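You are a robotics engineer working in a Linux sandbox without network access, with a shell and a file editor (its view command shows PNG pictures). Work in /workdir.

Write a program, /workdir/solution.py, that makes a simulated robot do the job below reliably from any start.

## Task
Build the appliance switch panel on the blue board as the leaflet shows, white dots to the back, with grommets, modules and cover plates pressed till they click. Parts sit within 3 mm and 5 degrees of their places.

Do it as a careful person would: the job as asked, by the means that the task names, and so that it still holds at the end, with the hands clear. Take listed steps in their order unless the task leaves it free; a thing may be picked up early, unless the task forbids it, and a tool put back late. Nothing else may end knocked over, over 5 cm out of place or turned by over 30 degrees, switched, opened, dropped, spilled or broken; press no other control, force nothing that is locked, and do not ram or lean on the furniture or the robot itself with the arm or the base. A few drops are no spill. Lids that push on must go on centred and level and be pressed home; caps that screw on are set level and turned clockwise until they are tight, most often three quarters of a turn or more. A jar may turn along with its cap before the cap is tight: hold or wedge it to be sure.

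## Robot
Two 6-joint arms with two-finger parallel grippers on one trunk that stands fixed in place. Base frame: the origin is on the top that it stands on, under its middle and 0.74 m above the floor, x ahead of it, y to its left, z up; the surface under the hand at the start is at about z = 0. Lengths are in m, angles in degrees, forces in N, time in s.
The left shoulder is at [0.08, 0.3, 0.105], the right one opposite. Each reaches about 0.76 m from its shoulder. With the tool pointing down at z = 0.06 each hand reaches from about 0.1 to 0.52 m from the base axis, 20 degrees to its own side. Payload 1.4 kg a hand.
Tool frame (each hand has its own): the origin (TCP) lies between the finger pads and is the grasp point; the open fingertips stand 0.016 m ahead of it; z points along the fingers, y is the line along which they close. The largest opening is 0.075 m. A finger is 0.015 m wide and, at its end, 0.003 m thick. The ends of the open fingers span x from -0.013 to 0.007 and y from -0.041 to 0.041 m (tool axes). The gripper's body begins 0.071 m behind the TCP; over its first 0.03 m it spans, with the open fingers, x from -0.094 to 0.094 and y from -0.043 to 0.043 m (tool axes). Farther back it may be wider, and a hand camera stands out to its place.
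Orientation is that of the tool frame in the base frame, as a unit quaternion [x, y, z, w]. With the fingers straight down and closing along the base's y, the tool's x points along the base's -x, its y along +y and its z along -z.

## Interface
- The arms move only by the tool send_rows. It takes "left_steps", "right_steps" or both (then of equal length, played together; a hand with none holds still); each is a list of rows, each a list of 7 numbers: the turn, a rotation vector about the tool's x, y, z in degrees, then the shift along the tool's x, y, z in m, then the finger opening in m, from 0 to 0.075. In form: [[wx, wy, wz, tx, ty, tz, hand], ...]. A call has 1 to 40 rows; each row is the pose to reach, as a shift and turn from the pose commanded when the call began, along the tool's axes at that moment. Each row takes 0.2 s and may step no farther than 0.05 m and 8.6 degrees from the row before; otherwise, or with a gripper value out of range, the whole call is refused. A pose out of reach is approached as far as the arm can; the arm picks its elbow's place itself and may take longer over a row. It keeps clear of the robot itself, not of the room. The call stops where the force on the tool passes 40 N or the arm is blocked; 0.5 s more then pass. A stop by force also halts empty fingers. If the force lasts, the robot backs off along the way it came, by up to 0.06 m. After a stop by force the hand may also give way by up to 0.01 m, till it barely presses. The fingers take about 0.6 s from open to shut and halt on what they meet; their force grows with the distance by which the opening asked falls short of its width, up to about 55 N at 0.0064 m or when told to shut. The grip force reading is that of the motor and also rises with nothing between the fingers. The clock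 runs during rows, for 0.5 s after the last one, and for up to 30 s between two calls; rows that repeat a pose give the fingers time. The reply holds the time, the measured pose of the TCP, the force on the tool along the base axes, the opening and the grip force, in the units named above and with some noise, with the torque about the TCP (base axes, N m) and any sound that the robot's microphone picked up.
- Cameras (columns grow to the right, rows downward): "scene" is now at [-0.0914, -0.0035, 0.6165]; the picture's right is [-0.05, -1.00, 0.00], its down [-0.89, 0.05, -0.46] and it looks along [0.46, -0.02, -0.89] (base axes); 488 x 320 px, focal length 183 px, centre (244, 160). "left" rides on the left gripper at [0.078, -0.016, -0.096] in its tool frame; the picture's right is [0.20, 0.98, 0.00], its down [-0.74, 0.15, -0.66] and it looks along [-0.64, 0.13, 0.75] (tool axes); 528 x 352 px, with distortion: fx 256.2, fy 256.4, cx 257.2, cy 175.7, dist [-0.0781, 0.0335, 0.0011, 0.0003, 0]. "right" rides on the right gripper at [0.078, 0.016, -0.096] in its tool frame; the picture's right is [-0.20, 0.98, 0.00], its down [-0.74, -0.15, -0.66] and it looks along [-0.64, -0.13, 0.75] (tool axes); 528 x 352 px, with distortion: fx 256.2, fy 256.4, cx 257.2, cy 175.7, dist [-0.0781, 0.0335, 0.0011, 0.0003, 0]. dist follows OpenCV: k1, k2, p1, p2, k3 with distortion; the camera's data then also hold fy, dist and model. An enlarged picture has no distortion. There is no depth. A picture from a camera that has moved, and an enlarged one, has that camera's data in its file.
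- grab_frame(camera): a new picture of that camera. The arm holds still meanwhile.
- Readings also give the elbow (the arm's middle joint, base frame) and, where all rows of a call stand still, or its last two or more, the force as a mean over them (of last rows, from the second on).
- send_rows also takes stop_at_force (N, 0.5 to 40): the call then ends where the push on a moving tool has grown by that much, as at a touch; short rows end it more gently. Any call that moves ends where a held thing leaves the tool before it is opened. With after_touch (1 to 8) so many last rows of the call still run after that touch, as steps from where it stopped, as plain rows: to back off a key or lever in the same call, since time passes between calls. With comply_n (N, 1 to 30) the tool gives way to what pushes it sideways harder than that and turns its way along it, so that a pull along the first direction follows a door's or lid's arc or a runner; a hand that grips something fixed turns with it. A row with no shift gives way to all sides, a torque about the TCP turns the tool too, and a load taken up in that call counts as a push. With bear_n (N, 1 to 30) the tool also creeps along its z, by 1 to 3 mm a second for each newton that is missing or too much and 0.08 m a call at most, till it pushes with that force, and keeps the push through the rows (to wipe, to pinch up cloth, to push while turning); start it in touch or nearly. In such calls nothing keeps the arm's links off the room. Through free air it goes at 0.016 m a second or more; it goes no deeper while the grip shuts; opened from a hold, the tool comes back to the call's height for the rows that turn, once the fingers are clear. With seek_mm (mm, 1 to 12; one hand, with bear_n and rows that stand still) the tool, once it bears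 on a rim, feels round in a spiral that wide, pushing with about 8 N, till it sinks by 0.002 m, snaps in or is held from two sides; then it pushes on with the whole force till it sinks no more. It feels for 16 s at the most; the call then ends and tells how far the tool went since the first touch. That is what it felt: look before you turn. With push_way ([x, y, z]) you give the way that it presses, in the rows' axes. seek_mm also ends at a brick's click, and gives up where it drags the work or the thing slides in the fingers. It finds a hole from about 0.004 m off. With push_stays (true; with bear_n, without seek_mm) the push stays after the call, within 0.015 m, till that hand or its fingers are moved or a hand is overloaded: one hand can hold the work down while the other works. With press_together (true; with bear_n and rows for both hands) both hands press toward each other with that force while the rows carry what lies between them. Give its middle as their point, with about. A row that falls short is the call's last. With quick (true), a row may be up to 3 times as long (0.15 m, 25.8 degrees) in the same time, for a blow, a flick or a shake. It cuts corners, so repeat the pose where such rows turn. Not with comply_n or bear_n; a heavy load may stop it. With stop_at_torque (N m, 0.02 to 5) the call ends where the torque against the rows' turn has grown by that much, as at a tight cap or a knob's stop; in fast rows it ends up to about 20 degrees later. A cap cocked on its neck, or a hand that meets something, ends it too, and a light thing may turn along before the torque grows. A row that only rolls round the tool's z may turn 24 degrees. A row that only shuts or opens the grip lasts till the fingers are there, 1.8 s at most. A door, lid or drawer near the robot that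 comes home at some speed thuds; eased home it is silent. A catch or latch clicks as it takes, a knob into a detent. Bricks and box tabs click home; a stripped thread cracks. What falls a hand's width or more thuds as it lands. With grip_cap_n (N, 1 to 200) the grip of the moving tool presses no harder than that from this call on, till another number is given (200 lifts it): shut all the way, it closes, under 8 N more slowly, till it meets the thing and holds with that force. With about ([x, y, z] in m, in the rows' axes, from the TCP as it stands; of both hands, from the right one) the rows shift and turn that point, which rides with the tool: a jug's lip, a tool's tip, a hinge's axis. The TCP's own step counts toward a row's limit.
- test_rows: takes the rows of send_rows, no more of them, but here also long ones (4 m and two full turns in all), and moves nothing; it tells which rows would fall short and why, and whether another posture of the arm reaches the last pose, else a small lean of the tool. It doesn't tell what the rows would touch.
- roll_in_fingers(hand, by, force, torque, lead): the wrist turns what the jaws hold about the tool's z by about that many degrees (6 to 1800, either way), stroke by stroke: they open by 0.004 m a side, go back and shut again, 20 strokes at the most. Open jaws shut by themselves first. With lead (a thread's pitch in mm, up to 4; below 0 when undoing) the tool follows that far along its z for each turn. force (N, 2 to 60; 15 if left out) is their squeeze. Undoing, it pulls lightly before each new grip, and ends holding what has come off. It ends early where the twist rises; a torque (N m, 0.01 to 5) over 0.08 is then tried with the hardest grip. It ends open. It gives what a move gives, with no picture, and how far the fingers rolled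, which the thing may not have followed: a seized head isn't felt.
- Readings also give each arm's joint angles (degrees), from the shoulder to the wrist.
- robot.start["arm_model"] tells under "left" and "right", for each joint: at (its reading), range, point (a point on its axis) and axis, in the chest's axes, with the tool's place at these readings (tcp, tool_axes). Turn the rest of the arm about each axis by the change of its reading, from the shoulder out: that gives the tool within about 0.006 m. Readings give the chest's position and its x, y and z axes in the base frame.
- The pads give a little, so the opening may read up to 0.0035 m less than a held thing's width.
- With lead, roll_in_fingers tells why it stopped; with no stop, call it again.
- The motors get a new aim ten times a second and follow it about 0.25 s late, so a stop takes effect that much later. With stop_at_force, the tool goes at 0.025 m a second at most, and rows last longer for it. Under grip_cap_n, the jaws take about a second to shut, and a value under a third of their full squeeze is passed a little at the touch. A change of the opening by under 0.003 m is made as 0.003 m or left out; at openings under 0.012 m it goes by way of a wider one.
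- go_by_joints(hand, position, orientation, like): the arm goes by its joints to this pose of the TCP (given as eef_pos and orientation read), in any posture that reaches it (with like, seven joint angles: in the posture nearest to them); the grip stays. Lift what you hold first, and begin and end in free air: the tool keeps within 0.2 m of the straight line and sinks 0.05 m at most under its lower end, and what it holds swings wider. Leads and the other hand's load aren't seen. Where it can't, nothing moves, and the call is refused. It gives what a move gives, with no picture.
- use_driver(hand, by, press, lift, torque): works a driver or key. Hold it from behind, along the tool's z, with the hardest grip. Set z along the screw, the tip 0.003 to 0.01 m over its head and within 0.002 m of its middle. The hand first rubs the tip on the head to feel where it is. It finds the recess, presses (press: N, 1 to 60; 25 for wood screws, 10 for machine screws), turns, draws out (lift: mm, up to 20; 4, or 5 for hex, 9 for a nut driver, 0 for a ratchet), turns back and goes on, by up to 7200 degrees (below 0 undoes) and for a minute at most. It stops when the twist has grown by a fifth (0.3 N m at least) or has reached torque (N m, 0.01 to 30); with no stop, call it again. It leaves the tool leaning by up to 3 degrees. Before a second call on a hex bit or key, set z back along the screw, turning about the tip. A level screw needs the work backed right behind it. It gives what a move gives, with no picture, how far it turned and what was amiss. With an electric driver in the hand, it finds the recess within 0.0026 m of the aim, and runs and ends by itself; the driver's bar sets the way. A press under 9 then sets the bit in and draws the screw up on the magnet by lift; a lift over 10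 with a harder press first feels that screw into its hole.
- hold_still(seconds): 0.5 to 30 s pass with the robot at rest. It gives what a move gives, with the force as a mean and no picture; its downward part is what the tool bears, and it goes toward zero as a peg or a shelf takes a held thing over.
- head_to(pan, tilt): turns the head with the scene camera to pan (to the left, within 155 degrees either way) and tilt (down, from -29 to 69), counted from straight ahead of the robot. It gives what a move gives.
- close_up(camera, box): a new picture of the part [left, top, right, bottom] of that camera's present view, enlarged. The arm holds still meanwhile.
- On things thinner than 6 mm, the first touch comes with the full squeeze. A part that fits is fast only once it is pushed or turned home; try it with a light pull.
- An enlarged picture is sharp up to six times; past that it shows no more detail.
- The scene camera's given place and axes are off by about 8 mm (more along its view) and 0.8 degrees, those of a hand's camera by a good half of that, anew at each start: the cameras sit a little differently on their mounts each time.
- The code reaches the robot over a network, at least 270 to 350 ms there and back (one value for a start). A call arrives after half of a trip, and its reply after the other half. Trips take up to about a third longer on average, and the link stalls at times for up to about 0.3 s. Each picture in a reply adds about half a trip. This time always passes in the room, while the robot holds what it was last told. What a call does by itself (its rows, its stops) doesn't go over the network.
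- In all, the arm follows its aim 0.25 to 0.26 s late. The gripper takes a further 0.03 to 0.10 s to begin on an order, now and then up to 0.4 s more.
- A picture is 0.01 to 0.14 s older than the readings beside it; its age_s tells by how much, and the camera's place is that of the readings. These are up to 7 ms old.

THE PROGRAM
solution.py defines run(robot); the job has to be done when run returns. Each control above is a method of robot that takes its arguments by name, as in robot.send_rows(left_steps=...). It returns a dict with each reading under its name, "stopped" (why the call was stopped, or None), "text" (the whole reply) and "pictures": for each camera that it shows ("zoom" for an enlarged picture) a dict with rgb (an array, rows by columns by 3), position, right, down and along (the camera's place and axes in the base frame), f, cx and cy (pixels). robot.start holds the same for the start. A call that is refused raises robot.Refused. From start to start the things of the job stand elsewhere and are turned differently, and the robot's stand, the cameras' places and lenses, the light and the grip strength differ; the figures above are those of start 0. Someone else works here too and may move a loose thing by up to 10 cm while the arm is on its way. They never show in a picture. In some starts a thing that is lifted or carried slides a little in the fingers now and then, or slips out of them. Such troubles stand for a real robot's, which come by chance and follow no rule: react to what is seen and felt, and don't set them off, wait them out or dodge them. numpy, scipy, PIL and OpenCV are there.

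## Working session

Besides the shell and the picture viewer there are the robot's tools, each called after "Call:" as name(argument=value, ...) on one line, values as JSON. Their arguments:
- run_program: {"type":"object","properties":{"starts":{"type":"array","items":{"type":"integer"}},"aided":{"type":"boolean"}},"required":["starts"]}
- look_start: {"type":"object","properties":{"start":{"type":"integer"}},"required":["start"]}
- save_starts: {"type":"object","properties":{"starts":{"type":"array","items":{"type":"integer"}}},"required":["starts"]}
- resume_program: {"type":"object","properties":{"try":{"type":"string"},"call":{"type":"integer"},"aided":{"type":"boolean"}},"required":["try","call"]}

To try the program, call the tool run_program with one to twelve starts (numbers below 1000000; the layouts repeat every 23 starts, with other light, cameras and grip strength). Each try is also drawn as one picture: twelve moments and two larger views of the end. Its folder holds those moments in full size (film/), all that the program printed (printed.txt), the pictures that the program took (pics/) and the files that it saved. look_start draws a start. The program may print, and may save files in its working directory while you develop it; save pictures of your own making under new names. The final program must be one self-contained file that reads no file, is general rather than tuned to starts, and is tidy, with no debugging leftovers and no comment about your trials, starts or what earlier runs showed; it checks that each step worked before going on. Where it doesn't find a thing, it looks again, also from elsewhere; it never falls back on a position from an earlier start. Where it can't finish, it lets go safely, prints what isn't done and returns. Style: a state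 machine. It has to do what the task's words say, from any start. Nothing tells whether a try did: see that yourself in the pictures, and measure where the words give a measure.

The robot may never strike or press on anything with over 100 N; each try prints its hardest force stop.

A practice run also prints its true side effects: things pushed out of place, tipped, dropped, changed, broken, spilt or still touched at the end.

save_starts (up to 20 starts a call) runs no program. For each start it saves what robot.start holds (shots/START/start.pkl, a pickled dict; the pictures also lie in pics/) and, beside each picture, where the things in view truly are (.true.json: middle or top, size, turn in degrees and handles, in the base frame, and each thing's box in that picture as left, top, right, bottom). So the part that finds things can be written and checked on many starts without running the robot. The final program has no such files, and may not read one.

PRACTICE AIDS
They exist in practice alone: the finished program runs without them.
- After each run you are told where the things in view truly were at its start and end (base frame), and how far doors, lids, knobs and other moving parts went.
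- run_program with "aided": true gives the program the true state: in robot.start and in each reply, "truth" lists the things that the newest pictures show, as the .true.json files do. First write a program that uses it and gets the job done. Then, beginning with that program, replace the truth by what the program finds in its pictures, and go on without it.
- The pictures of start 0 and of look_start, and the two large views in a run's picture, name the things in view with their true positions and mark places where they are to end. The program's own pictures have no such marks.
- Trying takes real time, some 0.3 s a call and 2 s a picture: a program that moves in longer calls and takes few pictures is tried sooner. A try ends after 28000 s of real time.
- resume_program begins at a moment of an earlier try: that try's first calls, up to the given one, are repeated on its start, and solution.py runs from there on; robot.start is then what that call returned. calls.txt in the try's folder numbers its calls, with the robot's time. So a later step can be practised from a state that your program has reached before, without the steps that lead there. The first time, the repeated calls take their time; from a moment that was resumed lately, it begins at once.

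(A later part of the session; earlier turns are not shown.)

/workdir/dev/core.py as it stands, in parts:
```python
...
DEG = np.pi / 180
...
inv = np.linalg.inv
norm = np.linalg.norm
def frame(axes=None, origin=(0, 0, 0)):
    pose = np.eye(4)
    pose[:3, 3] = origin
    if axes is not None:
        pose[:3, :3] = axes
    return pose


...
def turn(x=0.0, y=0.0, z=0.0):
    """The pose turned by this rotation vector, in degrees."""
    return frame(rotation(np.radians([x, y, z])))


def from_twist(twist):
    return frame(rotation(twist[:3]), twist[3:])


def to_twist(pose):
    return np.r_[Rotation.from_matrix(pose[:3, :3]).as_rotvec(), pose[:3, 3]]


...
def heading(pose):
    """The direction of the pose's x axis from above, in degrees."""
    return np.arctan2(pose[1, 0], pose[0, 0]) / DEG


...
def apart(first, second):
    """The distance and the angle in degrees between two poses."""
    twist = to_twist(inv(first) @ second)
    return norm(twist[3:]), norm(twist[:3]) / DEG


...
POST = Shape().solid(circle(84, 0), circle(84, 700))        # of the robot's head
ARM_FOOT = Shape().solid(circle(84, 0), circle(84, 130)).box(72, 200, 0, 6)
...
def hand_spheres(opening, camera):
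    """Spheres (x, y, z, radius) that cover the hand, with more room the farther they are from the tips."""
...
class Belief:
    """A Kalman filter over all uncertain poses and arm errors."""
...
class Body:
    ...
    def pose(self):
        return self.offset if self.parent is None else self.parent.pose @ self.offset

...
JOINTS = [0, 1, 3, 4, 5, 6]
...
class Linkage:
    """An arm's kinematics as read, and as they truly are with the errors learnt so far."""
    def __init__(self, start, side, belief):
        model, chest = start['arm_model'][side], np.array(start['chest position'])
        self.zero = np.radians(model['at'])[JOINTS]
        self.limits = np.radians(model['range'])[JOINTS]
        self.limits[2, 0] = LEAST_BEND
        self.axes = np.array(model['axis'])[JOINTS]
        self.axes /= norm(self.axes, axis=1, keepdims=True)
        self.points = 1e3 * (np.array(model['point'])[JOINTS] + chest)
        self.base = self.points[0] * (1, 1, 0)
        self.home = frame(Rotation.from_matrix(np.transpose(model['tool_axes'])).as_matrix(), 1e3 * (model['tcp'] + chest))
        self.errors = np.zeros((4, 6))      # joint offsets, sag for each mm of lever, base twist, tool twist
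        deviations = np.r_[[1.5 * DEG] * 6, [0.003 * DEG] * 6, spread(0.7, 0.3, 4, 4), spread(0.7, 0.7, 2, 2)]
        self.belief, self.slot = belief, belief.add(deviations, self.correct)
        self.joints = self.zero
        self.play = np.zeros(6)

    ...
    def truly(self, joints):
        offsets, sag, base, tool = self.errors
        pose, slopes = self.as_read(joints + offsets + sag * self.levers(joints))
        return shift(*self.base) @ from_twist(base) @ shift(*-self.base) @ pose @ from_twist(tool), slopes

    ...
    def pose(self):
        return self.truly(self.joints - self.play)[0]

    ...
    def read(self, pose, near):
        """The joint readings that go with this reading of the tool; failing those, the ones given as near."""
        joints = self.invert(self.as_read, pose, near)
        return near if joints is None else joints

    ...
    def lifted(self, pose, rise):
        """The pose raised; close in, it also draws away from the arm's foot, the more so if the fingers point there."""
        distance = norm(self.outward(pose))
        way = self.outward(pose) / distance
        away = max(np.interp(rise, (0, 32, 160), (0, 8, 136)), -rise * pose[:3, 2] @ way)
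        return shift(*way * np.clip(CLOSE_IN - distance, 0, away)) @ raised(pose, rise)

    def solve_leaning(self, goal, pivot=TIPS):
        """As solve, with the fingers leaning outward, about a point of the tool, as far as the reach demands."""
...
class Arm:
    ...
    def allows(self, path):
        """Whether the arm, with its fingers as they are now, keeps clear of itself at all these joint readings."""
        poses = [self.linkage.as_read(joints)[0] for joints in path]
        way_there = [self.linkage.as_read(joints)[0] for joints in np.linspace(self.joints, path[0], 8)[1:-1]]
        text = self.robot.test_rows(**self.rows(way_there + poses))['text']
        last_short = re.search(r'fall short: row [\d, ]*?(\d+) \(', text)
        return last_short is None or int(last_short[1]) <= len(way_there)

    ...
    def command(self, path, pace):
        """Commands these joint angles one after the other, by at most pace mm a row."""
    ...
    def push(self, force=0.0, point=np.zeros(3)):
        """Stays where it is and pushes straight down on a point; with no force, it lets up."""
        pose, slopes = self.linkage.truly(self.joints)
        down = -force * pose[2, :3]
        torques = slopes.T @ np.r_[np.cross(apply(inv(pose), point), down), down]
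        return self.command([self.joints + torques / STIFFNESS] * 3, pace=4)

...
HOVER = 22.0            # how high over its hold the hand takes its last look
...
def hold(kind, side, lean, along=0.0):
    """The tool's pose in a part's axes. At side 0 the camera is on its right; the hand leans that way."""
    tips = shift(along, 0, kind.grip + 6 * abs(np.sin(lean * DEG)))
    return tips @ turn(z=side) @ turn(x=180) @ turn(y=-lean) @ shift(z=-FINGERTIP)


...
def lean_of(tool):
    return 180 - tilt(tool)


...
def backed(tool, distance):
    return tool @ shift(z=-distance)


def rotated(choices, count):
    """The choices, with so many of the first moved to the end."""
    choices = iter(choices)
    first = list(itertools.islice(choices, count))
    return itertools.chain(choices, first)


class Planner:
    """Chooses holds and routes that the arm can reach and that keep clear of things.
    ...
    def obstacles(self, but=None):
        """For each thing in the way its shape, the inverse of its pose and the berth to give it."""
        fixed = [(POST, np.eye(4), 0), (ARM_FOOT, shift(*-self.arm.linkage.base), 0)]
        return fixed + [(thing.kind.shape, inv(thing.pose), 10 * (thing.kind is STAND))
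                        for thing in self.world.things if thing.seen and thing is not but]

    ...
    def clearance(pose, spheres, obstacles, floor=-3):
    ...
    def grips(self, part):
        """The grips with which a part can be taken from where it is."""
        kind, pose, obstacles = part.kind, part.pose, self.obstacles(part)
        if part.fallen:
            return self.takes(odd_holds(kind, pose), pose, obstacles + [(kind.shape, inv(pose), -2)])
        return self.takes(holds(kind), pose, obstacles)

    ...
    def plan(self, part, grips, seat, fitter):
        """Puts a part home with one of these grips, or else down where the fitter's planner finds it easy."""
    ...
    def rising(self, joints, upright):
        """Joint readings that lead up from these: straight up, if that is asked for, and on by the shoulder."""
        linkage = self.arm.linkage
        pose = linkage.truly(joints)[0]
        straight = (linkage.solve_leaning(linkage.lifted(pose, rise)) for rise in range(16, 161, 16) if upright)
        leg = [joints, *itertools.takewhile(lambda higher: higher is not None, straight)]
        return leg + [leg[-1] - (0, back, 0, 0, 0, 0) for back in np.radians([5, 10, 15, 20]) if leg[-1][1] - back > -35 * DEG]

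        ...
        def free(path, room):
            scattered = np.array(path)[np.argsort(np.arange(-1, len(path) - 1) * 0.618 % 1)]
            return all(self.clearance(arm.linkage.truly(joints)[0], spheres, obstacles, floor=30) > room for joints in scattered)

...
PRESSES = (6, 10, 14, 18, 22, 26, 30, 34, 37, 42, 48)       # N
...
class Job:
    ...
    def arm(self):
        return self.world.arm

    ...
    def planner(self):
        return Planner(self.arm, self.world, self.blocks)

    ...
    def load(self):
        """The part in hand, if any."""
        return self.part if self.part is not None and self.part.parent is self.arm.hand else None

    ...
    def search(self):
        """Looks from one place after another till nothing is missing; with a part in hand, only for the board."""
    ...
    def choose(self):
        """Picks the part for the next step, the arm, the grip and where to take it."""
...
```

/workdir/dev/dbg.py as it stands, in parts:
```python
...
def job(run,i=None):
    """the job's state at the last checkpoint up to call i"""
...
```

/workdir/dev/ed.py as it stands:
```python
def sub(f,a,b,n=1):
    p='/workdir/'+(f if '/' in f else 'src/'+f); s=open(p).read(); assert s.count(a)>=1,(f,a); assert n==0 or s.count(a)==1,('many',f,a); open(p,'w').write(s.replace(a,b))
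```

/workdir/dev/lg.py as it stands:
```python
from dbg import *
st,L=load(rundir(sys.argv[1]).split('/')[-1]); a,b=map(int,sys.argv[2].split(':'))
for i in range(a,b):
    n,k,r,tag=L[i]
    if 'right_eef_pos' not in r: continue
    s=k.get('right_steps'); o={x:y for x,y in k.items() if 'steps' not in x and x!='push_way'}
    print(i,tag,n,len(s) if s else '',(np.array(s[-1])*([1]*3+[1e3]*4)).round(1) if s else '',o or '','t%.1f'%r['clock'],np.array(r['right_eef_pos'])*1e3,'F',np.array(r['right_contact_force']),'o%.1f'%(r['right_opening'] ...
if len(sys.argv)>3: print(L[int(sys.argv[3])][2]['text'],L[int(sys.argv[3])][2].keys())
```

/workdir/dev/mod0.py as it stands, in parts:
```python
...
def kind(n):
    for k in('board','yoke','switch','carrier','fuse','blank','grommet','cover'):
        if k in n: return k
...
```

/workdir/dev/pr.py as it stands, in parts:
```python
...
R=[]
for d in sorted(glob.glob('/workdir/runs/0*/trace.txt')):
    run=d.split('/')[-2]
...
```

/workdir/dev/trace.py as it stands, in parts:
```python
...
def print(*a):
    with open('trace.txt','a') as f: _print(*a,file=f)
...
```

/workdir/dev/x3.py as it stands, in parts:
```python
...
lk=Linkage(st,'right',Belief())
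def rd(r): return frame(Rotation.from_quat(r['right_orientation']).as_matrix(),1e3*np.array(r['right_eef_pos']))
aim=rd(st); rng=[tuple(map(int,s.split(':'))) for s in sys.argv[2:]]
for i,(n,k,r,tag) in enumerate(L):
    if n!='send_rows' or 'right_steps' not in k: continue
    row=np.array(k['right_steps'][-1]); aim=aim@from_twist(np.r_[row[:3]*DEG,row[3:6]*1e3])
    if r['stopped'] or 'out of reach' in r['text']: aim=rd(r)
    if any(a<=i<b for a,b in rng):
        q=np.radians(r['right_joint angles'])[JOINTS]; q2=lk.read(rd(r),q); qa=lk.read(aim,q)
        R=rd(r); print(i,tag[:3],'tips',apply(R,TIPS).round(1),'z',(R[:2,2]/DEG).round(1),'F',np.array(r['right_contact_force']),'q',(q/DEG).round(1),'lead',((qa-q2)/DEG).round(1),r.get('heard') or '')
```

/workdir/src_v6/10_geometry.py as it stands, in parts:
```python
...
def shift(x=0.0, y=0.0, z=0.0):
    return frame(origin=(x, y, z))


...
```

```bash
cd /workdir/dev; export OMP_NUM_THREADS=1; cat > x4.py <<'E'
from dbg import *
import re
def rd(r): return frame(Rotation.from_quat(r['right_orientation']).as_matrix(),1e3*np.array(r['right_eef_pos']))
first=True
for d in sorted(glob.glob('/workdir/runs/0[23]*/trace.txt')):
    if 'out of reach' not in open(d).read(): continue
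    st,L=pickle.load(open(d.replace('trace.txt','log.pkl'),'rb')); aim=rd(st); show=0
    if first: print(np.array(st['arm_model']['right']['range'])); first=False
    for i,(n,k,r,tag) in enumerate(L):
        if n!='send_rows' or 'right_steps' not in k or 'text' not in r: continue
        row=np.array(k['right_steps'][-1]); aim=aim@from_twist(np.r_[row[:3]*DEG,row[3:6]*1e3])
        if 'out of reach' in r['text']:
            print(d.split('/')[-2],i,tag,len(k['right_steps']),re.search('arm can: (.*)',r['text'])[1][:130],'|',r['stopped'], re.findall('allow a turn.*',r['text']),np.array(r['right_joint angles'])[JOINTS]); show=4
            print('     asked - reading',to_twist(inv(rd(r))@aim)*U)
        elif show: show-=1; print('     then',tag,-to_twist(inv(aim)@rd(r))*U,r['right_contact_force']) if show in(0,2) else 0
        if r['stopped'] or 'out of reach' in r['text']: aim=rd(r)
E
python3 x4.py | cut -c1-300
```

```text
[[-148.  173.]
 [ -88.  118.]
 [   0.    0.]
 [   2.  175.]
 [ -88.   88.]
 [   2.  178.]
 [-118.  118.]]
025_start13 547 carry 13 row 1 (row 1: the arm would meet the robot's body; short by 0.016 m and 0.0 degrees) | None ["allow a turn about the tool's z of: [0.0, -20.0]"] [-44.2  -4.8 142.8  69.9  78.   24.2]
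     asked - reading [-10.82  -0.07  17.37 -83.83 105.4  -59.11]
025_start13 553 carry 13 row 1 (row 1: the arm would meet the robot's body; short by 0.016 m and 0.0 degrees) | None ["allow a turn about the tool's z of: [0.0, -20.0]"] [-44.2  -4.8 142.6  70.1  78.   24.2]
     asked - reading [-10.89  -0.07  17.49 -84.2  105.08 -58.74]
     then carry [-0.33  0.32  0.34  0.27 -0.98  1.74] [-0.9, 1.8, 0.4]
     then set_down [-0.37  0.06  0.22 -0.77 -1.68  2.39] [0.3, 0.9, 0.3]
026_start0 101 approach 4 row 2 (row 2: the arm would meet the robot's body; short by 0.008 m and 0.0 degrees) | stopped in row 2 (right hand): the arm was blocked (arm near the robot's body); the commanded pose is now the measured one ["allow a turn about the tool's z of: [70.0, -20.0]"] [-67.7 -20
     asked - reading [ 0.4  -0.05  0.06  1.01 -1.56 22.25]
     then approach [ 0.25  0.24 -0.61  0.68 -0.34  0.02] [-1.4, 1.2, -0.5]
     then approach [0.18 0.13 0.19 0.37 0.94 1.57] [-0.3, -1.1, 1.5]
026_start0 168 carry 24 row 1 (row 1: the arm would meet the robot's body; short by 0.007 m and 0.0 degrees) | None ["allow a turn about the tool's z of: [0.0, 0.0]"] [-54.6   6.1 132.3  72.   88.4   4.2]
     asked - reading [  60.09    0.34  -98.85 -103.57    6.84  -63.6 ]
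026_start0 175 carry 23 row 1 (row 1: the arm would meet the robot's body; short by 0.016 m and 0.0 degrees) | None ["allow a turn about the tool's z of: [0.0, 0.0]"] [-54.5   6.1 132.3  72.   88.4   4.2]
     asked - reading [  59.95    0.3   -98.79 -103.53    6.4   -63.48]
     then carry [-0.1   0.31 -0.77 -1.42  0.39  0.91] [1.3, -2.0, 0.0]
     then set_down [ 0.16 -0.15  0.21 -0.9  -1.23  0.52] [-0.4, 0.4, 0.1]
026_start0 1108 release 5 row 1 (row 1: the arm can't take that pose from this posture; short by 0.0 m and 3.0 degrees) | None ["allow a turn about the tool's z of: [190.0, -50.0]"] [ 26.3  11.3 101.5  56.6  74.1 -61.4]
     asked - reading [-0.37  0.59  0.22  2.08  1.23  1.36]
     then release [ -0.13  -0.31   0.17 -12.7   -5.64 -11.26] [-1.1, -0.6, -0.5]
     then release [  0.26  -0.39  -0.29 -12.1   -8.12  -8.71] [-0.7, -0.1, -1.7]
027_start0 102 approach 4 row 1 (row 1: the arm would meet the robot's body; short by 0.004 m and 0.0 degrees) | None ["allow a turn about the tool's z of: [30.0, -140.0]"] [-74.7   3.6 128.5  75.7  82.6  12.8]
     asked - reading [ 1.39  0.62 -0.12  3.27 -2.1  20.93]
     then approach [-0.35 -0.36 -0.01  0.1   0.08 -1.7 ] [-1.3, 1.5, 0.0]
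     then approach [ 0.31 -0.05  0.19 -0.65 -2.59 -1.01] [5.4, 0.9, 0.8]
029_start23 193 approach 4 row 1 (row 1: the arm would meet the robot's body; short by 0.004 m and 0.0 degrees) | None ["allow a turn about the tool's z of: [0.0, -120.0]"] [-63.   -6.1 131.4  73.7  86.1   9.9]
     asked - reading [ 0.81  0.04  0.08  2.9  -4.05 20.34]
     then approach [-0.03  0.06 -0.39 -0.76 -1.94 -0.08] [0.3, 0.7, 0.7]
     then approach [-0.12 -0.32 -0.04  1.65  0.24  0.42] [0.7, 0.1, 0.3]
029_start37 250 release 5 row 1 (row 1: the arm can't take that pose from this posture; short by 0.0 m and 4.0 degrees) | None ["allow a turn about the tool's z of: [0.0, -240.0]"] [ 22.4  11.3 103.6  59.5  79.4 112.6]
     asked - reading [  2.56  -2.65   0.4  -10.17  -8.24  14.71]
     then release [  0.83  -0.16  -0.08   9.06   3.83 -16.  ] [-0.6, 0.4, -1.4]
     then release [  0.17   0.28  -0.02  11.27   8.92 -16.14] [-0.4, -0.3, 0.1]
030_start23 203 approach 4 row 2 (row 2: the arm would meet the robot's body; short by 0.007 m and 0.0 degrees) | None ["allow a turn about the tool's z of: [0.0, -10.0]"] [-62.5  -6.4 131.8  73.2  86.2  10.6]
     asked - reading [ 1.12  0.87 -0.96  2.96 -4.   19.81]
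     then approach [ 0.2   0.41 -0.11  2.8  -0.29 -3.25] [-2.2, -1.0, -1.1]
     then approach [-0.17  0.21 -0.32  3.86 -0.37 -0.8 ] [-0.2, 0.1, 0.9]
030_start23 646 approach 4 row 1 (row 1: the arm would meet the robot's body; short by 0.004 m and 0.0 degrees) | None ["allow a turn about the tool's z of: [0.0, -130.0]"] [-60.6  -6.6 131.3  74.6  86.7  11.7]
     asked - reading [ 0.02 -0.95  0.38 -2.49 -6.51 19.69]
     then approach [ 0.24  0.42 -0.41  0.42  0.36 -0.63] [0.0, -0.1, 1.5]
     then approach [ 0.23  2.13  0.    1.89  0.96 11.12] [-0.1, -7.6, 11.8]
030_start23 1094 approach 4 row 4 (row 4: the arm would meet the robot's body; short by 0.007 m and 0.0 degrees) | None ["allow a turn about the tool's z of: [0.0, -90.0]"] [-55.3  14.8 129.8  72.1  88.4   2. ]
     asked - reading [-0.47  0.16  0.23 -0.11  2.25  6.24]
     then hunt [-0.02 -0.1  -0.17  0.51  0.13 -2.36] [-1.1, 1.3, -0.9]
     then hunt [ 0.3   0.06 -0.19  0.11 -1.9  -0.84] [0.0, -1.3, -1.2]
030_start23 1285 approach 4 row 2 (row 2: the arm would meet the robot's body; short by 0.005 m and 0.0 degrees) | None ["allow a turn about the tool's z of: [40.0, -140.0]"] [-66.9   4.5 128.2  76.2  84.   10.1]
     asked - reading [ 0.64 -0.18  0.07 -2.38 -6.6  16.18]
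     then hunt [-0.08 -0.26  0.06 -0.1   1.36 -2.88] [-0.2, -0.3, -1.2]
     then hunt [-0.08 -0.1  -0.22  1.46  1.14 -1.47] [-0.5, -0.4, -1.8]
030_start23 1475 approach 4 row 3 (row 3: the arm would meet the robot's body; short by 0.004 m and 0.0 degrees) | None ["allow a turn about the tool's z of: [0.0, -110.0]"] [-61.2   5.8 128.6  74.9  86.4   6. ]
     asked - reading [ 0.13  0.18 -0.01  0.71  0.17  7.89]
030_start23 1477 approach 6 row 1 (row 1: the arm would meet the robot's body; short by 0.004 m and 0.0 degrees) | None ["allow a turn about the tool's z of: [0.0, -110.0]"] [-61.1   5.8 128.7  74.9  86.4   6.1]
     asked - reading [ 0.26 -0.15 -0.3  -1.15 -0.78 30.25]
     then hunt [-0.09 -0.1   0.07  0.67  0.49 -1.76] [0.3, 1.1, -1.0]
     then hunt [ 0.02  0.02  0.3   2.48  1.04 -1.23] [-0.7, 0.8, -0.1]
030_start23 1668 approach 5 row 4 (row 4: the arm would meet the robot's body; short by 0.005 m and 0.0 degrees) | None ["allow a turn about the tool's z of: [0.0, -120.0]"] [-66.4  20.6 122.3  80.   83.8   6.3]
     asked - reading [-0.54  0.38 -0.09 -2.19 -4.51 10.77]
030_start23 1670 approach 6 row 1 (row 1: the arm would meet the robot's body; short by 0.005 m and 0.0 degrees) | None ["allow a turn about the tool's z of: [0.0, -120.0]"] [-66.3  20.6 122.3  80.   83.8   6.3]
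     asked - reading [-0.31  0.13  0.09 -2.05 -2.9  31.27]
     then hunt [-0.27 -0.31  0.08  0.73  1.62 -3.  ] [-0.4, 0.3, -1.0]
     then hunt [ 0.21 -0.45 -0.09  1.18  3.07 -0.23] [1.4, -0.9, 0.8]
030_start23 1860 approach 4 row 4 (row 4: the arm would meet the robot's body; short by 0.007 m and 0.0 degrees) | None ["allow a turn about the tool's z of: [0.0, -110.0]"] [-60.9   6.1 128.6  74.7  86.4   5.9]
     asked - reading [ 0.1   0.18  0.44  0.25 -1.49  7.15]
030_start23 1862 approach 6 row 1 (row 1: the arm would meet the robot's body; short by 0.005 m and 0.0 degrees) | None ["allow a turn about the tool's z of: [0.0, -110.0]"] [-60.9   6.1 128.6  74.7  86.4   5.9]
     asked - reading [ 0.05 -0.1   0.07 -0.14 -0.84 29.93]
     then hunt [-0.2  -0.3  -0.02 -0.35  0.71 -2.26] [-0.6, 0.1, -1.0]
     then hunt [ 0.29 -0.14 -0.11  1.73 -0.07 -2.74] [1.3, -0.7, 0.1]
030_start23 2995 approach 4 row 2 (row 2: the arm would meet the robot's body; short by 0.004 m and 0.0 degrees) | None ["allow a turn about the tool's z of: [30.0, -130.0]"] [-69.   12.  125.6  78.2  83.    8.9]
     asked - reading [ 0.15 -0.17 -0.1  -5.31 -4.53 14.22]
030_start23 2997 approach 7 row 1 (row 1: the arm would meet the robot's body; short by 0.006 m and 0.0 degrees) | None ["allow a turn about the tool's z of: [30.0, -130.0]"] [-69.   12.  125.6  78.2  83.    8.9]
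     asked - reading [-0.07 -0.03  0.2  -3.72 -3.75 35.72]
     then finish [-0.18 -0.2   0.03  0.52  1.25 -1.65] [0.5, 1.4, -0.6]
033_start46 209 approach 4 row 4 (row 4: the arm would meet the robot's body; short by 0.003 m and 0.0 degrees) | None ["allow a turn about the tool's z of: [0.0, 0.0]"] [-54.4   7.6 134.   68.5  88.5   2.4]
     asked - reading [-0.06 -0.34  0.47 -0.47  0.28  2.63]
     then approach [ 0.03  0.11 -0.62  1.38  0.5   0.81] [1.0, 0.0, 0.0]
     then grasp [-0.03  0.28 -0.58  1.09  0.2   0.76] [-0.7, -0.6, -1.0]
034_start58 542 release 5 row 1 (row 1: the arm can't take that pose from this posture; short by 0.0 m and 3.0 degrees) | None ["allow a turn about the tool's z of: [0.0, -240.0]"] [ 16.2 -13.5 127.6  62.3  79.  108.7]
     asked - reading [ 1.82 -2.22  0.28 -7.56 -5.74  7.8 ]
     then release [ -0.25   0.08   0.14   6.75   6.26 -10.26] [2.1, -0.7, 0.0]
     then release [ 0.47 -0.05  0.04  8.41  4.95 -6.12] [1.4, -0.4, 1.4]
034_start58 633 release 5 row 1 (row 1: the arm can't take that pose from this posture; short by 0.0 m and 3.0 degrees) | None ["allow a turn about the tool's z of: [90.0, -160.0]"] [ 27.7   9.1 102.4  71.9  81.1  29.6]
     asked - reading [ 2.89  1.34  0.07 -3.81 -1.86  6.96]
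     then release [  0.92   0.55   0.09   0.8    3.77 -17.04] [-0.7, 1.2, -1.2]
     then release [ -0.24  -0.16  -0.    -0.22   9.12 -14.96] [0.2, -0.5, -0.2]
034_start60 284 release 5 row 1 (row 1: the arm can't take that pose from this posture; short by 0.0 m and 3.0 degrees) | None ["allow a turn about the tool's z of: [0.0, -240.0]"] [ 22.5  10.5 104.2  59.2  79.8 113.2]
     asked - reading [ 1.96 -2.52  0.3  -9.01 -6.26 12.37]
     then release [  0.25   0.09  -0.05   7.31   3.46 -15.53] [0.7, -0.1, 0.3]
     then release [  0.04   0.28  -0.04  10.14   6.91 -11.96] [-2.6, -0.3, -1.4]
```

```bash
cd /workdir/dev; export OMP_NUM_THREADS=1; cat > x5.py <<'E'
from dbg import *
def rd(r): return frame(Rotation.from_quat(r['right_orientation']).as_matrix(),1e3*np.array(r['right_eef_pos']))
for d in sorted(glob.glob('/workdir/runs/03[34]*/trace.txt')):
    st,L=pickle.load(open(d.replace('trace.txt','log.pkl'),'rb')); aim=rd(st); lk=Linkage(st,'right',Belief()); A=[]; T=[]; z0=None
    for i,(n,k,r,tag) in enumerate(L):
        if n!='send_rows' or 'right_steps' not in k or 'text' not in r: continue
        row=np.array(k['right_steps'][-1]); aim=aim@from_twist(np.r_[row[:3]*DEG,row[3:6]*1e3])
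        if r['stopped'] or 'out of reach' in r['text']: aim=rd(r)
        if tag in('carry','search'):
            q=np.radians(r['right_joint angles'])[JOINTS]; A.append(np.r_[(lk.read(aim,q)-lk.read(rd(r),q))/DEG,norm((aim-rd(r))[:3,3])])
        if tag=='insert': z0=rd(r); T.append(0)
        if tag=='press': T[-1]=max(T[-1],apart(z0,rd(r))[1])
    A=np.array(A); print(d.split('/')[-2],'median',np.median(A,0).round(1),'max',np.abs(A).max(0).round(1),'press turn',np.sort(T)[-3:].round(1))
E
python3 x5.py
```

```text
033_start46 median [ 0.  -0.3 -0.2  0.2 -0.  -0.   3. ] max [ 0.8  1.9  3.3  1.6  0.8  0.6 11.6] press turn [1.4 1.5 1.8]
033_start47 median [ 0.   0.  -0.2  0.1  0.   0.   2.2] max [0.5 1.1 1.2 0.8 0.5 0.6 9.2] press turn [0.8 0.9 0.9]
033_start48 median [-0.  -0.5 -0.9  0.6  0.  -0.   8.4] max [ 0.6  1.6  4.6  2.3  1.2  0.6 28.6] press turn [1.2 1.3 1.6]
033_start49 median [-0.  -0.2 -0.1  0.1 -0.  -0.1  2.8] max [0.7 0.7 1.1 0.9 0.2 0.4 5.5] press turn [1.3 1.6 1.8]
033_start50 median [ 0.  -0.9 -0.6  0.5  0.3  0.1  8. ] max [ 0.6  1.7  1.8  1.3  1.   0.5 12.2] press turn [1.5 1.8 1.9]
033_start51 median [ 0.1  0.  -0.1  0.1  0.   0.1  2.2] max [0.6 0.8 2.2 0.9 0.3 0.9 7.8] press turn [0.7 0.8 0.8]
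033_start52 median [ 0.  -0.1 -0.2  0.1 -0.  -0.   2.2] max [ 0.6  1.2  1.6  0.9  0.4  0.5 10.8] press turn [0.7 1.1 1.4]
033_start53 median [-0.  -0.6 -0.8  0.6  0.1  0.1  6.5] max [ 0.6  1.3  1.5  1.3  0.7  0.6 10.8] press turn [1.8 1.8 1.9]
033_start54 median [-0.  -0.1  0.  -0.  -0.  -0.   2.2] max [ 0.5  1.3  1.7  1.5  0.8  0.5 12. ] press turn [1.3 1.3 1.4]
033_start55 median [ 0.  -0.1 -0.1  0.1  0.  -0.   1.7] max [0.6 1.1 0.7 0.5 0.4 0.4 9.9] press turn [0.8 1.1 1.4]
033_start56 median [-0.  -0.1 -0.  -0.  -0.  -0.   1.6] max [0.4 2.2 2.3 1.7 0.5 0.5 8.5] press turn [1.1 1.2 1.3]
033_start57 median [-0.  -0.4 -0.7  0.6  0.1  0.1  6.1] max [ 1.1  1.4  3.1  1.6  1.1  1.1 14.4] press turn [1.4 1.6 1.7]
034_start58 median [ 0.1 -0.1 -0.1  0.1 -0.1  0.1  2.5] max [ 1.9  2.2 10.   6.4  1.1  2.  27.8] press turn [ 4.6  5.1 13.9]
034_start59 median [ 0.  -0.2 -0.1 -0.   0.   0.   2.6] max [ 0.7  1.3  1.6  1.3  0.7  0.6 12.2] press turn [0.8 0.8 1.4]
034_start60 median [ 0.2 -1.  -0.8  0.1  0.4  0.1 11.4] max [ 1.   2.1  5.4  3.7  1.2  0.9 17.2] press turn [ 0.5  0.6 17.4]
034_start61 median [-0.  -0.1 -0.2  0.1 -0.   0.   2.1] max [0.6 0.8 1.8 1.1 0.5 0.7 8.4] press turn [0.8 0.8 1.2]
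034_start62 median [-0.  -0.1  0.   0.1 -0.1  0.1  1.6] max [0.8 0.5 0.9 0.5 0.7 0.9 4.2] press turn [0.  0.4 0.8]
034_start63 median [ 0.  -0.2 -0.1 -0.1 -0.   0.   2.8] max [0.5 1.7 2.  1.1 0.7 0.8 9.4] press turn [0.8 0.9 1. ]
034_start64 median [ 0.1  0.  -0.1  0.1  0.   0.   2.1] max [0.3 1.1 2.  1.2 0.4 0.5 9.4] press turn [1.3 1.3 1.9]
034_start65 median [ 0.  -0.2 -0.   0.1  0.   0.   2.7] max [0.6 2.1 3.  1.8 0.4 0.7 7.5] press turn [0.8 1.  1.3]
034_start72 median [ 0.  -0.1 -0.1  0.  -0.  -0.   2.2] max [0.6 1.2 1.3 0.9 1.3 0.7 9.7] press turn [0.9 1.1 1.2]
034_start73 median [ 0.  -0.1 -0.1  0.1 -0.  -0.   2.3] max [ 0.5  1.8  1.8  1.3  0.5  0.7 10.1] press turn [1.1 1.2 1.7]
034_start76 median [ 0.  -0.  -0.2  0.1 -0.   0.1  2.5] max [ 0.8  1.1  2.   1.   0.3  1.1 12.9] press turn [0.9 1.  1.3]
034_start80 median [-0.  -0.1 -0.  -0.   0.  -0.1  2.5] max [1.4 1.1 1.3 0.8 0.3 1.2 8.9] press turn [1.1 1.1 1.4]
```

```bash
cd /workdir/dev; export OMP_NUM_THREADS=1; python3 brief.py 034:62 | sed -n 3,6p | cut -c1-300; for r in 16 39; do ls -d ../runs/*_start$r; done; python3 lg.py 034:62 1:2 >/dev/null; cat > x6.py <<'E'
from dbg import *
import re
st,L=load('034:62')
for i in range(132,162):
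    n,k,r,tag=L[i]
    if n=='test_rows': print(i,tag,len(k['right_steps']),r['text'][:230].replace('\n',' '))
J=job('034:62',147)
for t in J.world.things: print(t,t.pose[:3,3].round(),round(heading(t.pose)),t.found)
E
python3 x6.py
```

```text
94 black grommet at [ 505. -196. -0.] side 119 c(o25 x0.4 z-0.3 r0) 113:ali.... 122:ins (-0.2 -0.2 1.3) SNAP F14
147 steel yoke at [104. 37. 0.] lean 6 <APPROACH: there is no free way> 147:rec 148:sea
161 steel yoke at [104. 37. 0.] lean 6 <APPROACH: there is no free way> 161:rec 162:sea 162:hun <L168 2.15 t1 @103,36,3> <L175 2.12 t0 @103,36,3> 177:sea
191 steel yoke at [104. 37. -0.] lean 6 <APPROACH: there is no free way> 191:rec 192:sea
../runs/027_start16
../runs/029_start39
135 choose 14 every row is in reach
136 choose 14 every row is in reach
138 choose 14 every row is in reach
139 choose 14 every row is in reach
140 choose 14 every row is in reach
141 choose 14 every row is in reach
142 choose 14 every row is in reach
143 choose 14 every row is in reach
144 choose 14 every row is in reach
146 choose 14 every row is in reach
149 choose 14 every row is in reach
150 choose 14 every row is in reach
152 choose 14 every row is in reach
153 choose 14 every row is in reach
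154 choose 14 every row is in reach
155 choose 14 every row is in reach
156 choose 14 every row is in reach
157 choose 14 every row is in reach
158 choose 14 every row is in reach
160 choose 14 every row is in reach
slate board [ 327. -131.    0.] -99 True
white leaflet [ 546. -104.    0.] -91 True
black grommet [ 288. -125.   18.] 141 True
black grommet [ 367. -137.   18.] -99 True
steel yoke [104.  37.   0.] -69 True
steel yoke [254. 114.  -0.] -101 True
red switch [ 464. -350.   -0.] -99 True
green switch [ 298. -291.   -0.] -89 True
blue switch [ 393. -494.    0.] -84 True
yellow switch [ 375. -341.    0.] -73 True
grey blank [ 387. -285.   -0.] -91 True
white fuse [ 437. -412.    0.] -113 True
white fuse [ 309. -364.   -0.] -99 True
white fuse [ 296. -471.    0.] -76 True
brown carrier [ 131. -362.    0.] -107 True
black carrier [ 140. -227.   -0.] -89 True
red carrier [ 169. -306.   -0.] -105 True
brass cover [394. 112.  -0.] -90 True
brass cover [478. 128.  -0.] -92 True
```

View /workdir/runs/034_start62/film/00_0s.png

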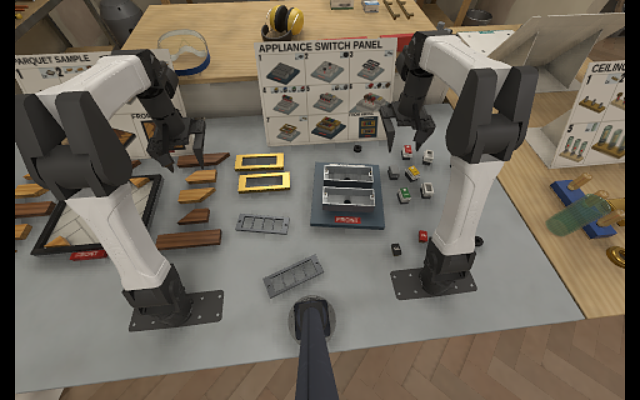

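```bash
cd /workdir/dev; export OMP_NUM_THREADS=1; python3 brief.py 027:16 | grep yoke | cut -c1-200; python3 brief.py 029:39 | grep yoke | cut -c1-200; cat > x6.py <<'E'
from dbg import *
J=job('034:62',134)
J.arm.allows=lambda p:True; J.arm.grip=lambda o:None
print(J.choose(),J.part.pose[:3,3]); g=J.plan.grip; print(g.hold[:3,3],heading(g.hold),lean_of(g.hold),g.opening,J.plan.on_board)
P=J.planner; arm=J.arm; ob=P.obstacles(None)
goal=arm.linkage.lifted(backed(J.part.pose@g.hold,HOVER),20)
end=arm.linkage.solve_leaning(goal); print(end/DEG)
sp=hand_spheres(g.opening,arm.camera.offset)
for name,leg in (('up',P.rising(arm.joints,True)),('down',P.rising(end,True))):
    for q in leg:
        T=arm.linkage.truly(q)[0]; print(name,(q/DEG).round(),T[:3,3].round(),[round(P.clearance(T,sp,o,floor=30),1) for o in (ob,ob[:1])])
for t in J.world.things[4:6]:
  for a in (J.fitter,J.helper):
    a.allows=lambda p:True; a.grip=lambda o:None
    print(t.pose[:3,3].round(),a.side,[(round(heading(g.hold)),round(lean_of(g.hold)),round(g.hold[0,3]),g.opening) for g in itertools.islice(Planner(a,J.world).grips(t),14)])
E
python3 x6.py
```

```text
127 steel yoke at [260. 110. 0.] lean 6 <DROP steel yoke [ 369. -121. 96.] None>
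202 steel yoke at [106. 36. -0.] lean 36 <DROP steel yoke [263. -24. 65.] None>
146 steel yoke at [103. 38. 0.] lean 10 c(o49 x-0.6 z-0.7 r0) 161:ali... 169:ins (-0.6 -0.2 0.6) F5 (-0.3 -0.0 0.1)
182 steel yoke at [251. 116. 0.] lean 6 c(o49 x-0.2 z-0.9 r0) <>> 199 stopped in row 4 (right hand): the held thing left the tool> <CARRY: the arm was stopped on its way (stopped in row 4 (right hand)
205 steel yoke at [266. 89. 0.] c(o49 x-0.8 z-0.1 r0) 221:ali. c(o49 x0.0 z0.0 r0) 239:set 251:sea
252 steel yoke at [180. -30. 0.] c(o49 x-0.3 z0.5 r0) 267:ali... 275:ins (-0.4 0.4 0.4) F5 (-0.3 0.3 -0.1)
State.APPROACH [103.72  36.58   0.05]
[ 1.67  0.   19.54] -7.374858649040693e-16 6.0 57 True
[ 82.9   18.85  95.9   59.43  85.9  -28.92]
up [ 42.  12.  98.  70.  88. -40.] [ 287. -123.   95.] [np.float64(22.5), np.float64(48.4)]
up [ 42.  12.  95.  74.  88. -40.] [ 287. -123.  111.] [np.float64(38.5), np.float64(64.4)]
up [ 42.  12.  91.  77.  88. -40.] [ 287. -123.  127.] [np.float64(48.8), np.float64(80.4)]
up [ 42.  12.  87.  81.  88. -40.] [ 287. -123.  143.] [np.float64(60.0), np.float64(96.4)]
up [ 42.  12.  83.  85.  88. -41.] [ 287. -123.  159.] [np.float64(76.0), np.float64(112.4)]
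up [ 42.   9.  83.  84.  89. -40.] [ 286. -124.  175.] [np.float64(91.0), np.float64(127.5)]
up [ 42.   6.  83.  84.  89. -40.] [ 285. -125.  191.] [np.float64(105.2), np.float64(141.7)]
up [ 42.   2.  84.  82.  89. -40.] [ 284. -125.  206.] [np.float64(119.0), np.float64(155.4)]
up [ 42.   0.  82.  82.  90. -40.] [ 283. -126.  222.] [np.float64(133.6), np.float64(170.1)]
up [ 43.  -2.  81.  82.  90. -40.] [ 282. -127.  238.] [np.float64(147.9), np.float64(184.3)]
up [ 43.  -6.  82.  80.  91. -40.] [ 281. -127.  253.] [np.float64(161.7), np.float64(198.2)]
up [ 43. -11.  82.  80.  91. -40.] [ 271. -137.  276.] [np.float64(182.8), np.float64(219.3)]
up [ 43. -16.  82.  80.  91. -40.] [ 259. -148.  297.] [np.float64(182.7), np.float64(239.2)]
up [ 43. -21.  82.  80.  91. -40.] [ 246. -160.  316.] [np.float64(191.0), np.float64(257.8)]
up [ 43. -26.  82.  80.  91. -40.] [ 232. -173.  334.] [np.float64(197.4), np.float64(275.0)]
down [ 83.  19.  96.  59.  86. -29.] [105.  33.  61.] [np.float64(1.3), np.float64(1.3)]
down [ 83.  18.  93.  63.  86. -29.] [105.  33.  77.] [np.float64(1.3), np.float64(1.3)]
down [ 83.  18.  90.  66.  86. -29.] [105.  33.  93.] [np.float64(1.3), np.float64(1.3)]
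down [ 83.  18.  86.  70.  86. -29.] [105.  33. 109.] [np.float64(1.3), np.float64(1.3)]
down [ 83.  18.  83.  74.  86. -29.] [105.  33. 125.] [np.float64(1.3), np.float64(1.3)]
down [ 83.  18.  79.  77.  86. -29.] [105.  33. 141.] [np.float64(1.3), np.float64(1.3)]
down [ 83.  19.  74.  81.  86. -29.] [105.  33. 157.] [np.float64(1.3), np.float64(1.3)]
down [ 83.  18.  71.  84.  86. -29.] [105.  32. 173.] [np.float64(0.4), np.float64(0.4)]
down [ 83.  16.  70.  84.  86. -29.] [105.  32. 189.] [np.float64(-2.3), np.float64(-2.3)]
down [ 83.  13.  70.  83.  86. -29.] [105.  31. 205.] [np.float64(-5.8), np.float64(-5.8)]
down [ 83.  12.  68.  84.  86. -29.] [105.  30. 221.] [np.float64(-7.2), np.float64(-7.2)]
down [ 83.   7.  68.  84.  86. -29.] [103.  19. 248.] [np.float64(-17.0), np.float64(-17.0)]
down [ 83.   2.  68.  84.  86. -29.] [101.   5. 274.] [np.float64(-28.2), np.float64(-28.2)]
down [ 83.  -3.  68.  84.  86. -29.] [ 99. -11. 298.] [np.float64(-34.8), np.float64(-34.8)]
down [ 83.  -8.  68.  84.  86. -29.] [ 96. -29. 322.] [np.float64(-21.0), np.float64(-21.0)]
[104.  37.   0.] right [(0, 30, 58, 62), (0, 36, 59, 62), (-90, 0, -62, 27.3), (-90, 6, -62, 27.3), (-90, 12, -62, 27.3), (-90, 18, -62, 27.3), (-90, 10, -62, 27.3), (-90, 20, -62, 27.3), (-90, 20, 62, 27.3), (0, 6, 2, 57), (0, 10, -3, 57), (0, 6, 27, 57), (0, 20, 20, 57), (0, 6, 52, 57)]
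[104.  37.   0.] left [(180, 0, 25, 62), (180, 20, 5, 62), (180, 10, 28, 62), (180, 0, 50, 62), (180, 20, 30, 62), (180, 6, 48, 62), (180, 10, 53, 62), (180, 12, 47, 62), (-90, 0, 62, 27.3), (-90, 6, 62, 27.3), (-90, 12, 62, 27.3), (90, 18, -62, 27.3), (90, 18, 62, 27.3), (-90, 18, 62, 27.3)]
[254. 114.  -0.] right [(0, 6, 2, 62), (0, 12, 3, 62), (0, 0, 25, 62), (0, 18, 5, 62), (0, 6, 27, 62), (0, 24, 7, 62), (0, 12, 28, 62), (0, 0, 50, 62), (0, 30, 8, 62), (0, 18, 30, 62), (0, 6, 52, 62), (0, 36, 9, 62), (0, 24, 32, 62), (0, 12, 53, 62)]
[254. 114.  -0.] left [(180, 0, 0, 62), (180, 6, -2, 62), (0, 10, -3, 62), (180, 10, 3, 62), (180, 12, -3, 62), (180, 0, 25, 62), (180, 18, -5, 62), (0, 20, -5, 62), (180, 20, 5, 62), (180, 6, 23, 62), (180, 24, -7, 62), (0, 10, 22, 62), (180, 10, 28, 62), (180, 12, 22, 62)]
```

```bash
cd /workdir; cp -r src src_v7; cd dev; cat ed.py; cat > e5.py <<'E'
from ed import sub
sub('50_arm',"""        self.calibrated = False
        self.sounds""","""        self.calibrated = False
        self.adrift = False     # a row has fallen short, so the robot's aim may not be the one kept here
        self.sounds""")
sub('50_arm',"""            if self.reply['stopped'] or 'out of reach' in self.reply['text']:
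                self.aim = self.reading
""","""            short = 'out of reach' in self.reply['text']
            if self.reply['stopped'] or short:
                self.aim, self.adrift = self.reading, not self.reply['stopped']
""")
sub('50_arm',"""        if path and not self.command(""","""        if self.adrift:
            self.aim, self.adrift = self.reading, False
        if path and not self.command(""")
sub('80_job',"""        point, clicks = self.part.pose[:3, 3], self.part.kind.clicks
        for force in PRESSES if clicks else PRESSES[:1]:
            if self.clicked or not self.arm.push(force, point):
                break
""","""        start, clicks = self.part.pose, self.part.kind.clicks
        point = start[:3, 3]
        for force in PRESSES if clicks else PRESSES[:1]:
            if self.clicked or apart(self.part.pose, start)[1] > TIPPING or not self.arm.push(force, point):
                break
""")
sub('80_job',"""DITHER =""","""TIPPING = 4             # degrees; a part that turns more than this under the press is not going home
DITHER =""")
sub('80_job',"rotated(planner.grips(part), self.misses)","rotated(planner.grips(part), self.misses ** 2)")
sub('70_planner','''    def obstacles(self, but=None):
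        """For each thing in the way its shape, the inverse of its pose and the berth to give it."""
        fixed = [(POST, np.eye(4), 0), (ARM_FOOT, shift(*-self.arm.linkage.base), 0)]''','''    def obstacles(self, but=None, robot_berth=0):
        """For each thing in the way its shape, the inverse of its pose and the berth to give it."""
        fixed = [(POST, np.eye(4), robot_berth), (ARM_FOOT, shift(*-self.arm.linkage.base), robot_berth)]''')
sub('70_planner',"""        arm, obstacles = self.arm, self.obstacles(load)
        spheres""","""        arm = self.arm
        spheres""")
sub('70_planner',"def free(path, room):","def free(path, obstacles, room):")
sub('70_planner',"""            for rolled, room in itertools.product((0.5, 1, 0), (14, 3)):        # the share of the wrist's roll done by half way
                heights = itertools.product(*([i for i, joints in enumerate(leg) if free([joints], room)] for leg in (ups, downs)))
                for i, j in sorted(heights, key=norm):""","""            # rolled: the share of the wrist's roll that is done by half way
            for berth, rolled, room in itertools.product((0, -12), (0.5, 1, 0), (14, 3)):
                obstacles = self.obstacles(load, berth)
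                heights = ([i for i, joints in enumerate(leg) if free([joints], obstacles, room)] for leg in (ups, downs))
                for i, j in sorted(itertools.product(*heights), key=norm):""")
sub('70_planner',"if free(across, room):","if free(across, obstacles, room):")
E
python3 e5.py; cd ..; cat src/10_geometry.py | sed -n 1,82p; cat dev/build.py dev/rec.py | head -80
```

```text
def sub(f,a,b,n=1):
    p='/workdir/'+(f if '/' in f else 'src/'+f); s=open(p).read(); assert s.count(a)>=1,(f,a); assert n==0 or s.count(a)==1,('many',f,a); open(p,'w').write(s.replace(a,b))
# ---------------------------------------------------------------- geometry

inv = np.linalg.inv
norm = np.linalg.norm


def frame(axes=None, origin=(0, 0, 0)):
    pose = np.eye(4)
    pose[:3, 3] = origin
    if axes is not None:
        pose[:3, :3] = axes
    return pose


def shift(x=0.0, y=0.0, z=0.0):
    return frame(origin=(x, y, z))


def rotation(vector):
    return cv2.Rodrigues(np.asarray(vector, float))[0]


def turn(x=0.0, y=0.0, z=0.0):
    """The pose turned by this rotation vector, in degrees."""
    return frame(rotation(np.radians([x, y, z])))


def from_twist(twist):
    return frame(rotation(twist[:3]), twist[3:])


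def to_twist(pose):
    return np.r_[Rotation.from_matrix(pose[:3, :3]).as_rotvec(), pose[:3, 3]]


def adjoint(pose):
    """Carries a twist from the axes of this pose to the axes it is given in."""
    axes = pose[:3, :3]
    return np.block([[axes, 0 * axes], [np.cross(pose[:3, 3], axes.T).T, axes]])


def apply(pose, points):
    return points @ pose[:3, :3].T + pose[:3, 3]


def raised(pose, height):
    return shift(z=height) @ pose


def heading(pose):
    """The direction of the pose's x axis from above, in degrees."""
    return np.arctan2(pose[1, 0], pose[0, 0]) / DEG


def tilt(pose):
    """The angle of the pose's z axis from the upright, in degrees."""
    return np.arccos(np.clip(pose[2, 2], -1, 1)) / DEG


def facing(way):
    """The least turn that takes the z axis to this direction."""
    return frame(Rotation.align_vectors([way], [(0, 0, 1)])[0].as_matrix())


def apart(first, second):
    """The distance and the angle in degrees between two poses."""
    twist = to_twist(inv(first) @ second)
    return norm(twist[3:]), norm(twist[:3]) / DEG


def off(pose, goal):
    """The twist from the goal to the pose, along the base's axes."""
    return np.r_[Rotation.from_matrix(pose[:3, :3] @ goal[:3, :3].T).as_rotvec(), pose[:3, 3] - goal[:3, 3]]


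def within(twist, limits):
    return (np.abs(twist) < limits).all()


def spread(lean, yaw, across, up):
    """Limits or standard deviations for a twist, from degrees and mm."""
    return np.array([lean * DEG, lean * DEG, yaw * DEG, across, across, up])
"""build.py [extra dev files...]: concatenates src/*.py (+ extras) into solution.py; always writes dev/core.py"""
import sys,glob
core='\n\n'.join(open(f).read() for f in sorted(glob.glob('/workdir/src/*.py')))
open('/workdir/dev/core.py','w').write(core)
open('/workdir/solution.py','w').write(core+''.join('\n\n'+open('/workdir/dev/'+f).read() for f in sys.argv[1:]))
import pickle as _pk, time as _time, sys as _sys, io as _io, zlib as _zl, base64 as _b64
np.set_printoptions(precision=2,suppress=True,linewidth=200)
_U=np.r_[[1/DEG]*3,[1]*3]
_FITS=[]; _REC=[]
def _name(shape):
    for k in KINDS+(STAND,):
        if k.shape is shape: return k.name
    for k in KINDS:
        if len(shape.corners)>=len(k.shape.corners) and np.allclose(shape.corners[:len(k.shape.corners)],k.shape.corners) and np.allclose(shape.edges[:len(k.shape.edges)],k.shape.edges): return k.name
    return float(2*abs(shape.corners[0,1]))
_vi,_vm=View.__init__,View.match
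def _init(s,p):
    _vi(s,p); s.index=len(_REC[0].log)-1 if _REC else -1
def _match(s,shape,pose,cov,scene):
    r=_vm(s,shape,pose,cov,scene); f=_sys._getframe(1)
    if f.f_code.co_name!='refined': _FITS.append(dict(i=s.index,by=f.f_code.co_name+'<'+f.f_back.f_code.co_name,shape=_name(shape),pose=pose,cov=cov,scene=[(_name(a),b) for a,b in scene],r=tuple(r)))
    return r
View.__init__,View.match=_init,_match
def _slim(r): return {**r,'pictures':{c:{a:b for a,b in p.items() if a!='rgb'} for c,p in (r.get('pictures') or {}).items()}}
class Rec:
    """records every call"""
    def __init__(s,robot): s._r=robot; s.start=robot.start; s.log=[]; s.Refused=robot.Refused; s.tag=''; _REC[:]=[s]; _FITS.clear(); s.chk={}
    def __getattr__(s,n):
        def f(**k):
            r=getattr(s._r,n)(**k); s.log.append((n,k,_slim(r),s.tag))
            ex=[x for x in r.get('text','').split('\n') if x and not x.startswith(('left_','right_','chest','head','clock','left joints','right joints','stops so far'))]
            if ex and n not in('close_up','grab_frame','test_rows'): print('   >>',len(s.log)-1,' | '.join(ex)[:300])
            return r
        return f
    def save(s): _pk.dump((s.start,s.log),open('log.pkl','wb')); _pk.dump(_FITS,open('fits.pkl','wb')); _pk.dump(s.chk,open('chk.pkl','wb'))
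def _dump(J):
    """the job's state, with classes, kinds and the robot by name"""
    G=globals(); names={id(v):k for k,v in G.items() if isinstance(v,(Kind,type,Shape)) and not k.startswith('_') and (not isinstance(v,type) or v.__module__==Job.__module__)}
    class P(_pk.Pickler):
        def persistent_id(s,o):
            if o is J.robot: return 'robot'
            if isinstance(o,View): return ('view',o.focal,tuple(o.centre),tuple(o.size))
            return names.get(id(o))
    b=_io.BytesIO(); keep=[a.reply for a in(J.fitter,J.helper)]
    for a in(J.fitter,J.helper): a.reply={k:v for k,v in a.reply.items() if k not in('pictures','truth','arm_model')}
    P(b).dump({k:v for k,v in J.__dict__.items() if not callable(v) or k=='robot'})
    J.fitter.reply,J.helper.reply=keep
    return _zl.compress(b.getvalue(),1)
def _load(data,robot):
    class Un(_pk.Unpickler):
        def persistent_load(s,p):
            if p=='robot': return robot
            if isinstance(p,tuple):
                v=View.__new__(View); v.focal,v.centre,v.size=p[1],np.array(p[2]),np.array(p[3]); return v
            return globals()[p]
    J=Job.__new__(Job); J.__dict__.update(Un(_io.BytesIO(_zl.decompress(data))).load()); return J
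def kind_of(n):
    for k,w in((BOARD,'mounting board'),(YOKE,'grid yoke'),(SWITCH,'switch module'),(CARRIER,'fuse carrier'),(FUSE,'fuse module'),(BLANK,'blank module'),(GROMMET,'cable grommet'),(COVER,'brass cover')):
        if w in n: return kTraceback (most recent call last):
  File "/workdir/dev/e5.py", line 2, in <module>
    sub('50_arm',"""        self.calibrated = False
    ~~~^^^^^^^^^^^^^^^^^^^^^^^^^^^^^^^^^^^^^^^^^^^^
            self.sounds""","""        self.calibrated = False
            ^^^^^^^^^^^^^^^^^^^^^^^^^^^^^^^^^^^^^^^^^^^^^^^^^
            self.adrift = False     # a row has fallen short, so the robot's aim may not be the one kept here
            ^^^^^^^^^^^^^^^^^^^^^^^^^^^^^^^^^^^^^^^^^^^^^^^^^^^^^^^^^^^^^^^^^^^^^^^^^^^^^^^^^^^^^^^^^^^^^^^^^
            self.sounds""")
            ^^^^^^^^^^^^^^^
  File "/workdir/dev/ed.py", line 2, in sub
    p='/workdir/'+(f if '/' in f else 'src/'+f); s=open(p).read(); assert s.count(a)>=1,(f,a); assert n==0 or s.count(a)==1,('many',f,a); open(p,'w').write(s.replace(a,b))
                                                   ~~~~^^^
FileNotFoundError: [Errno 2] No such file or directory: '/workdir/src/50_arm'
```

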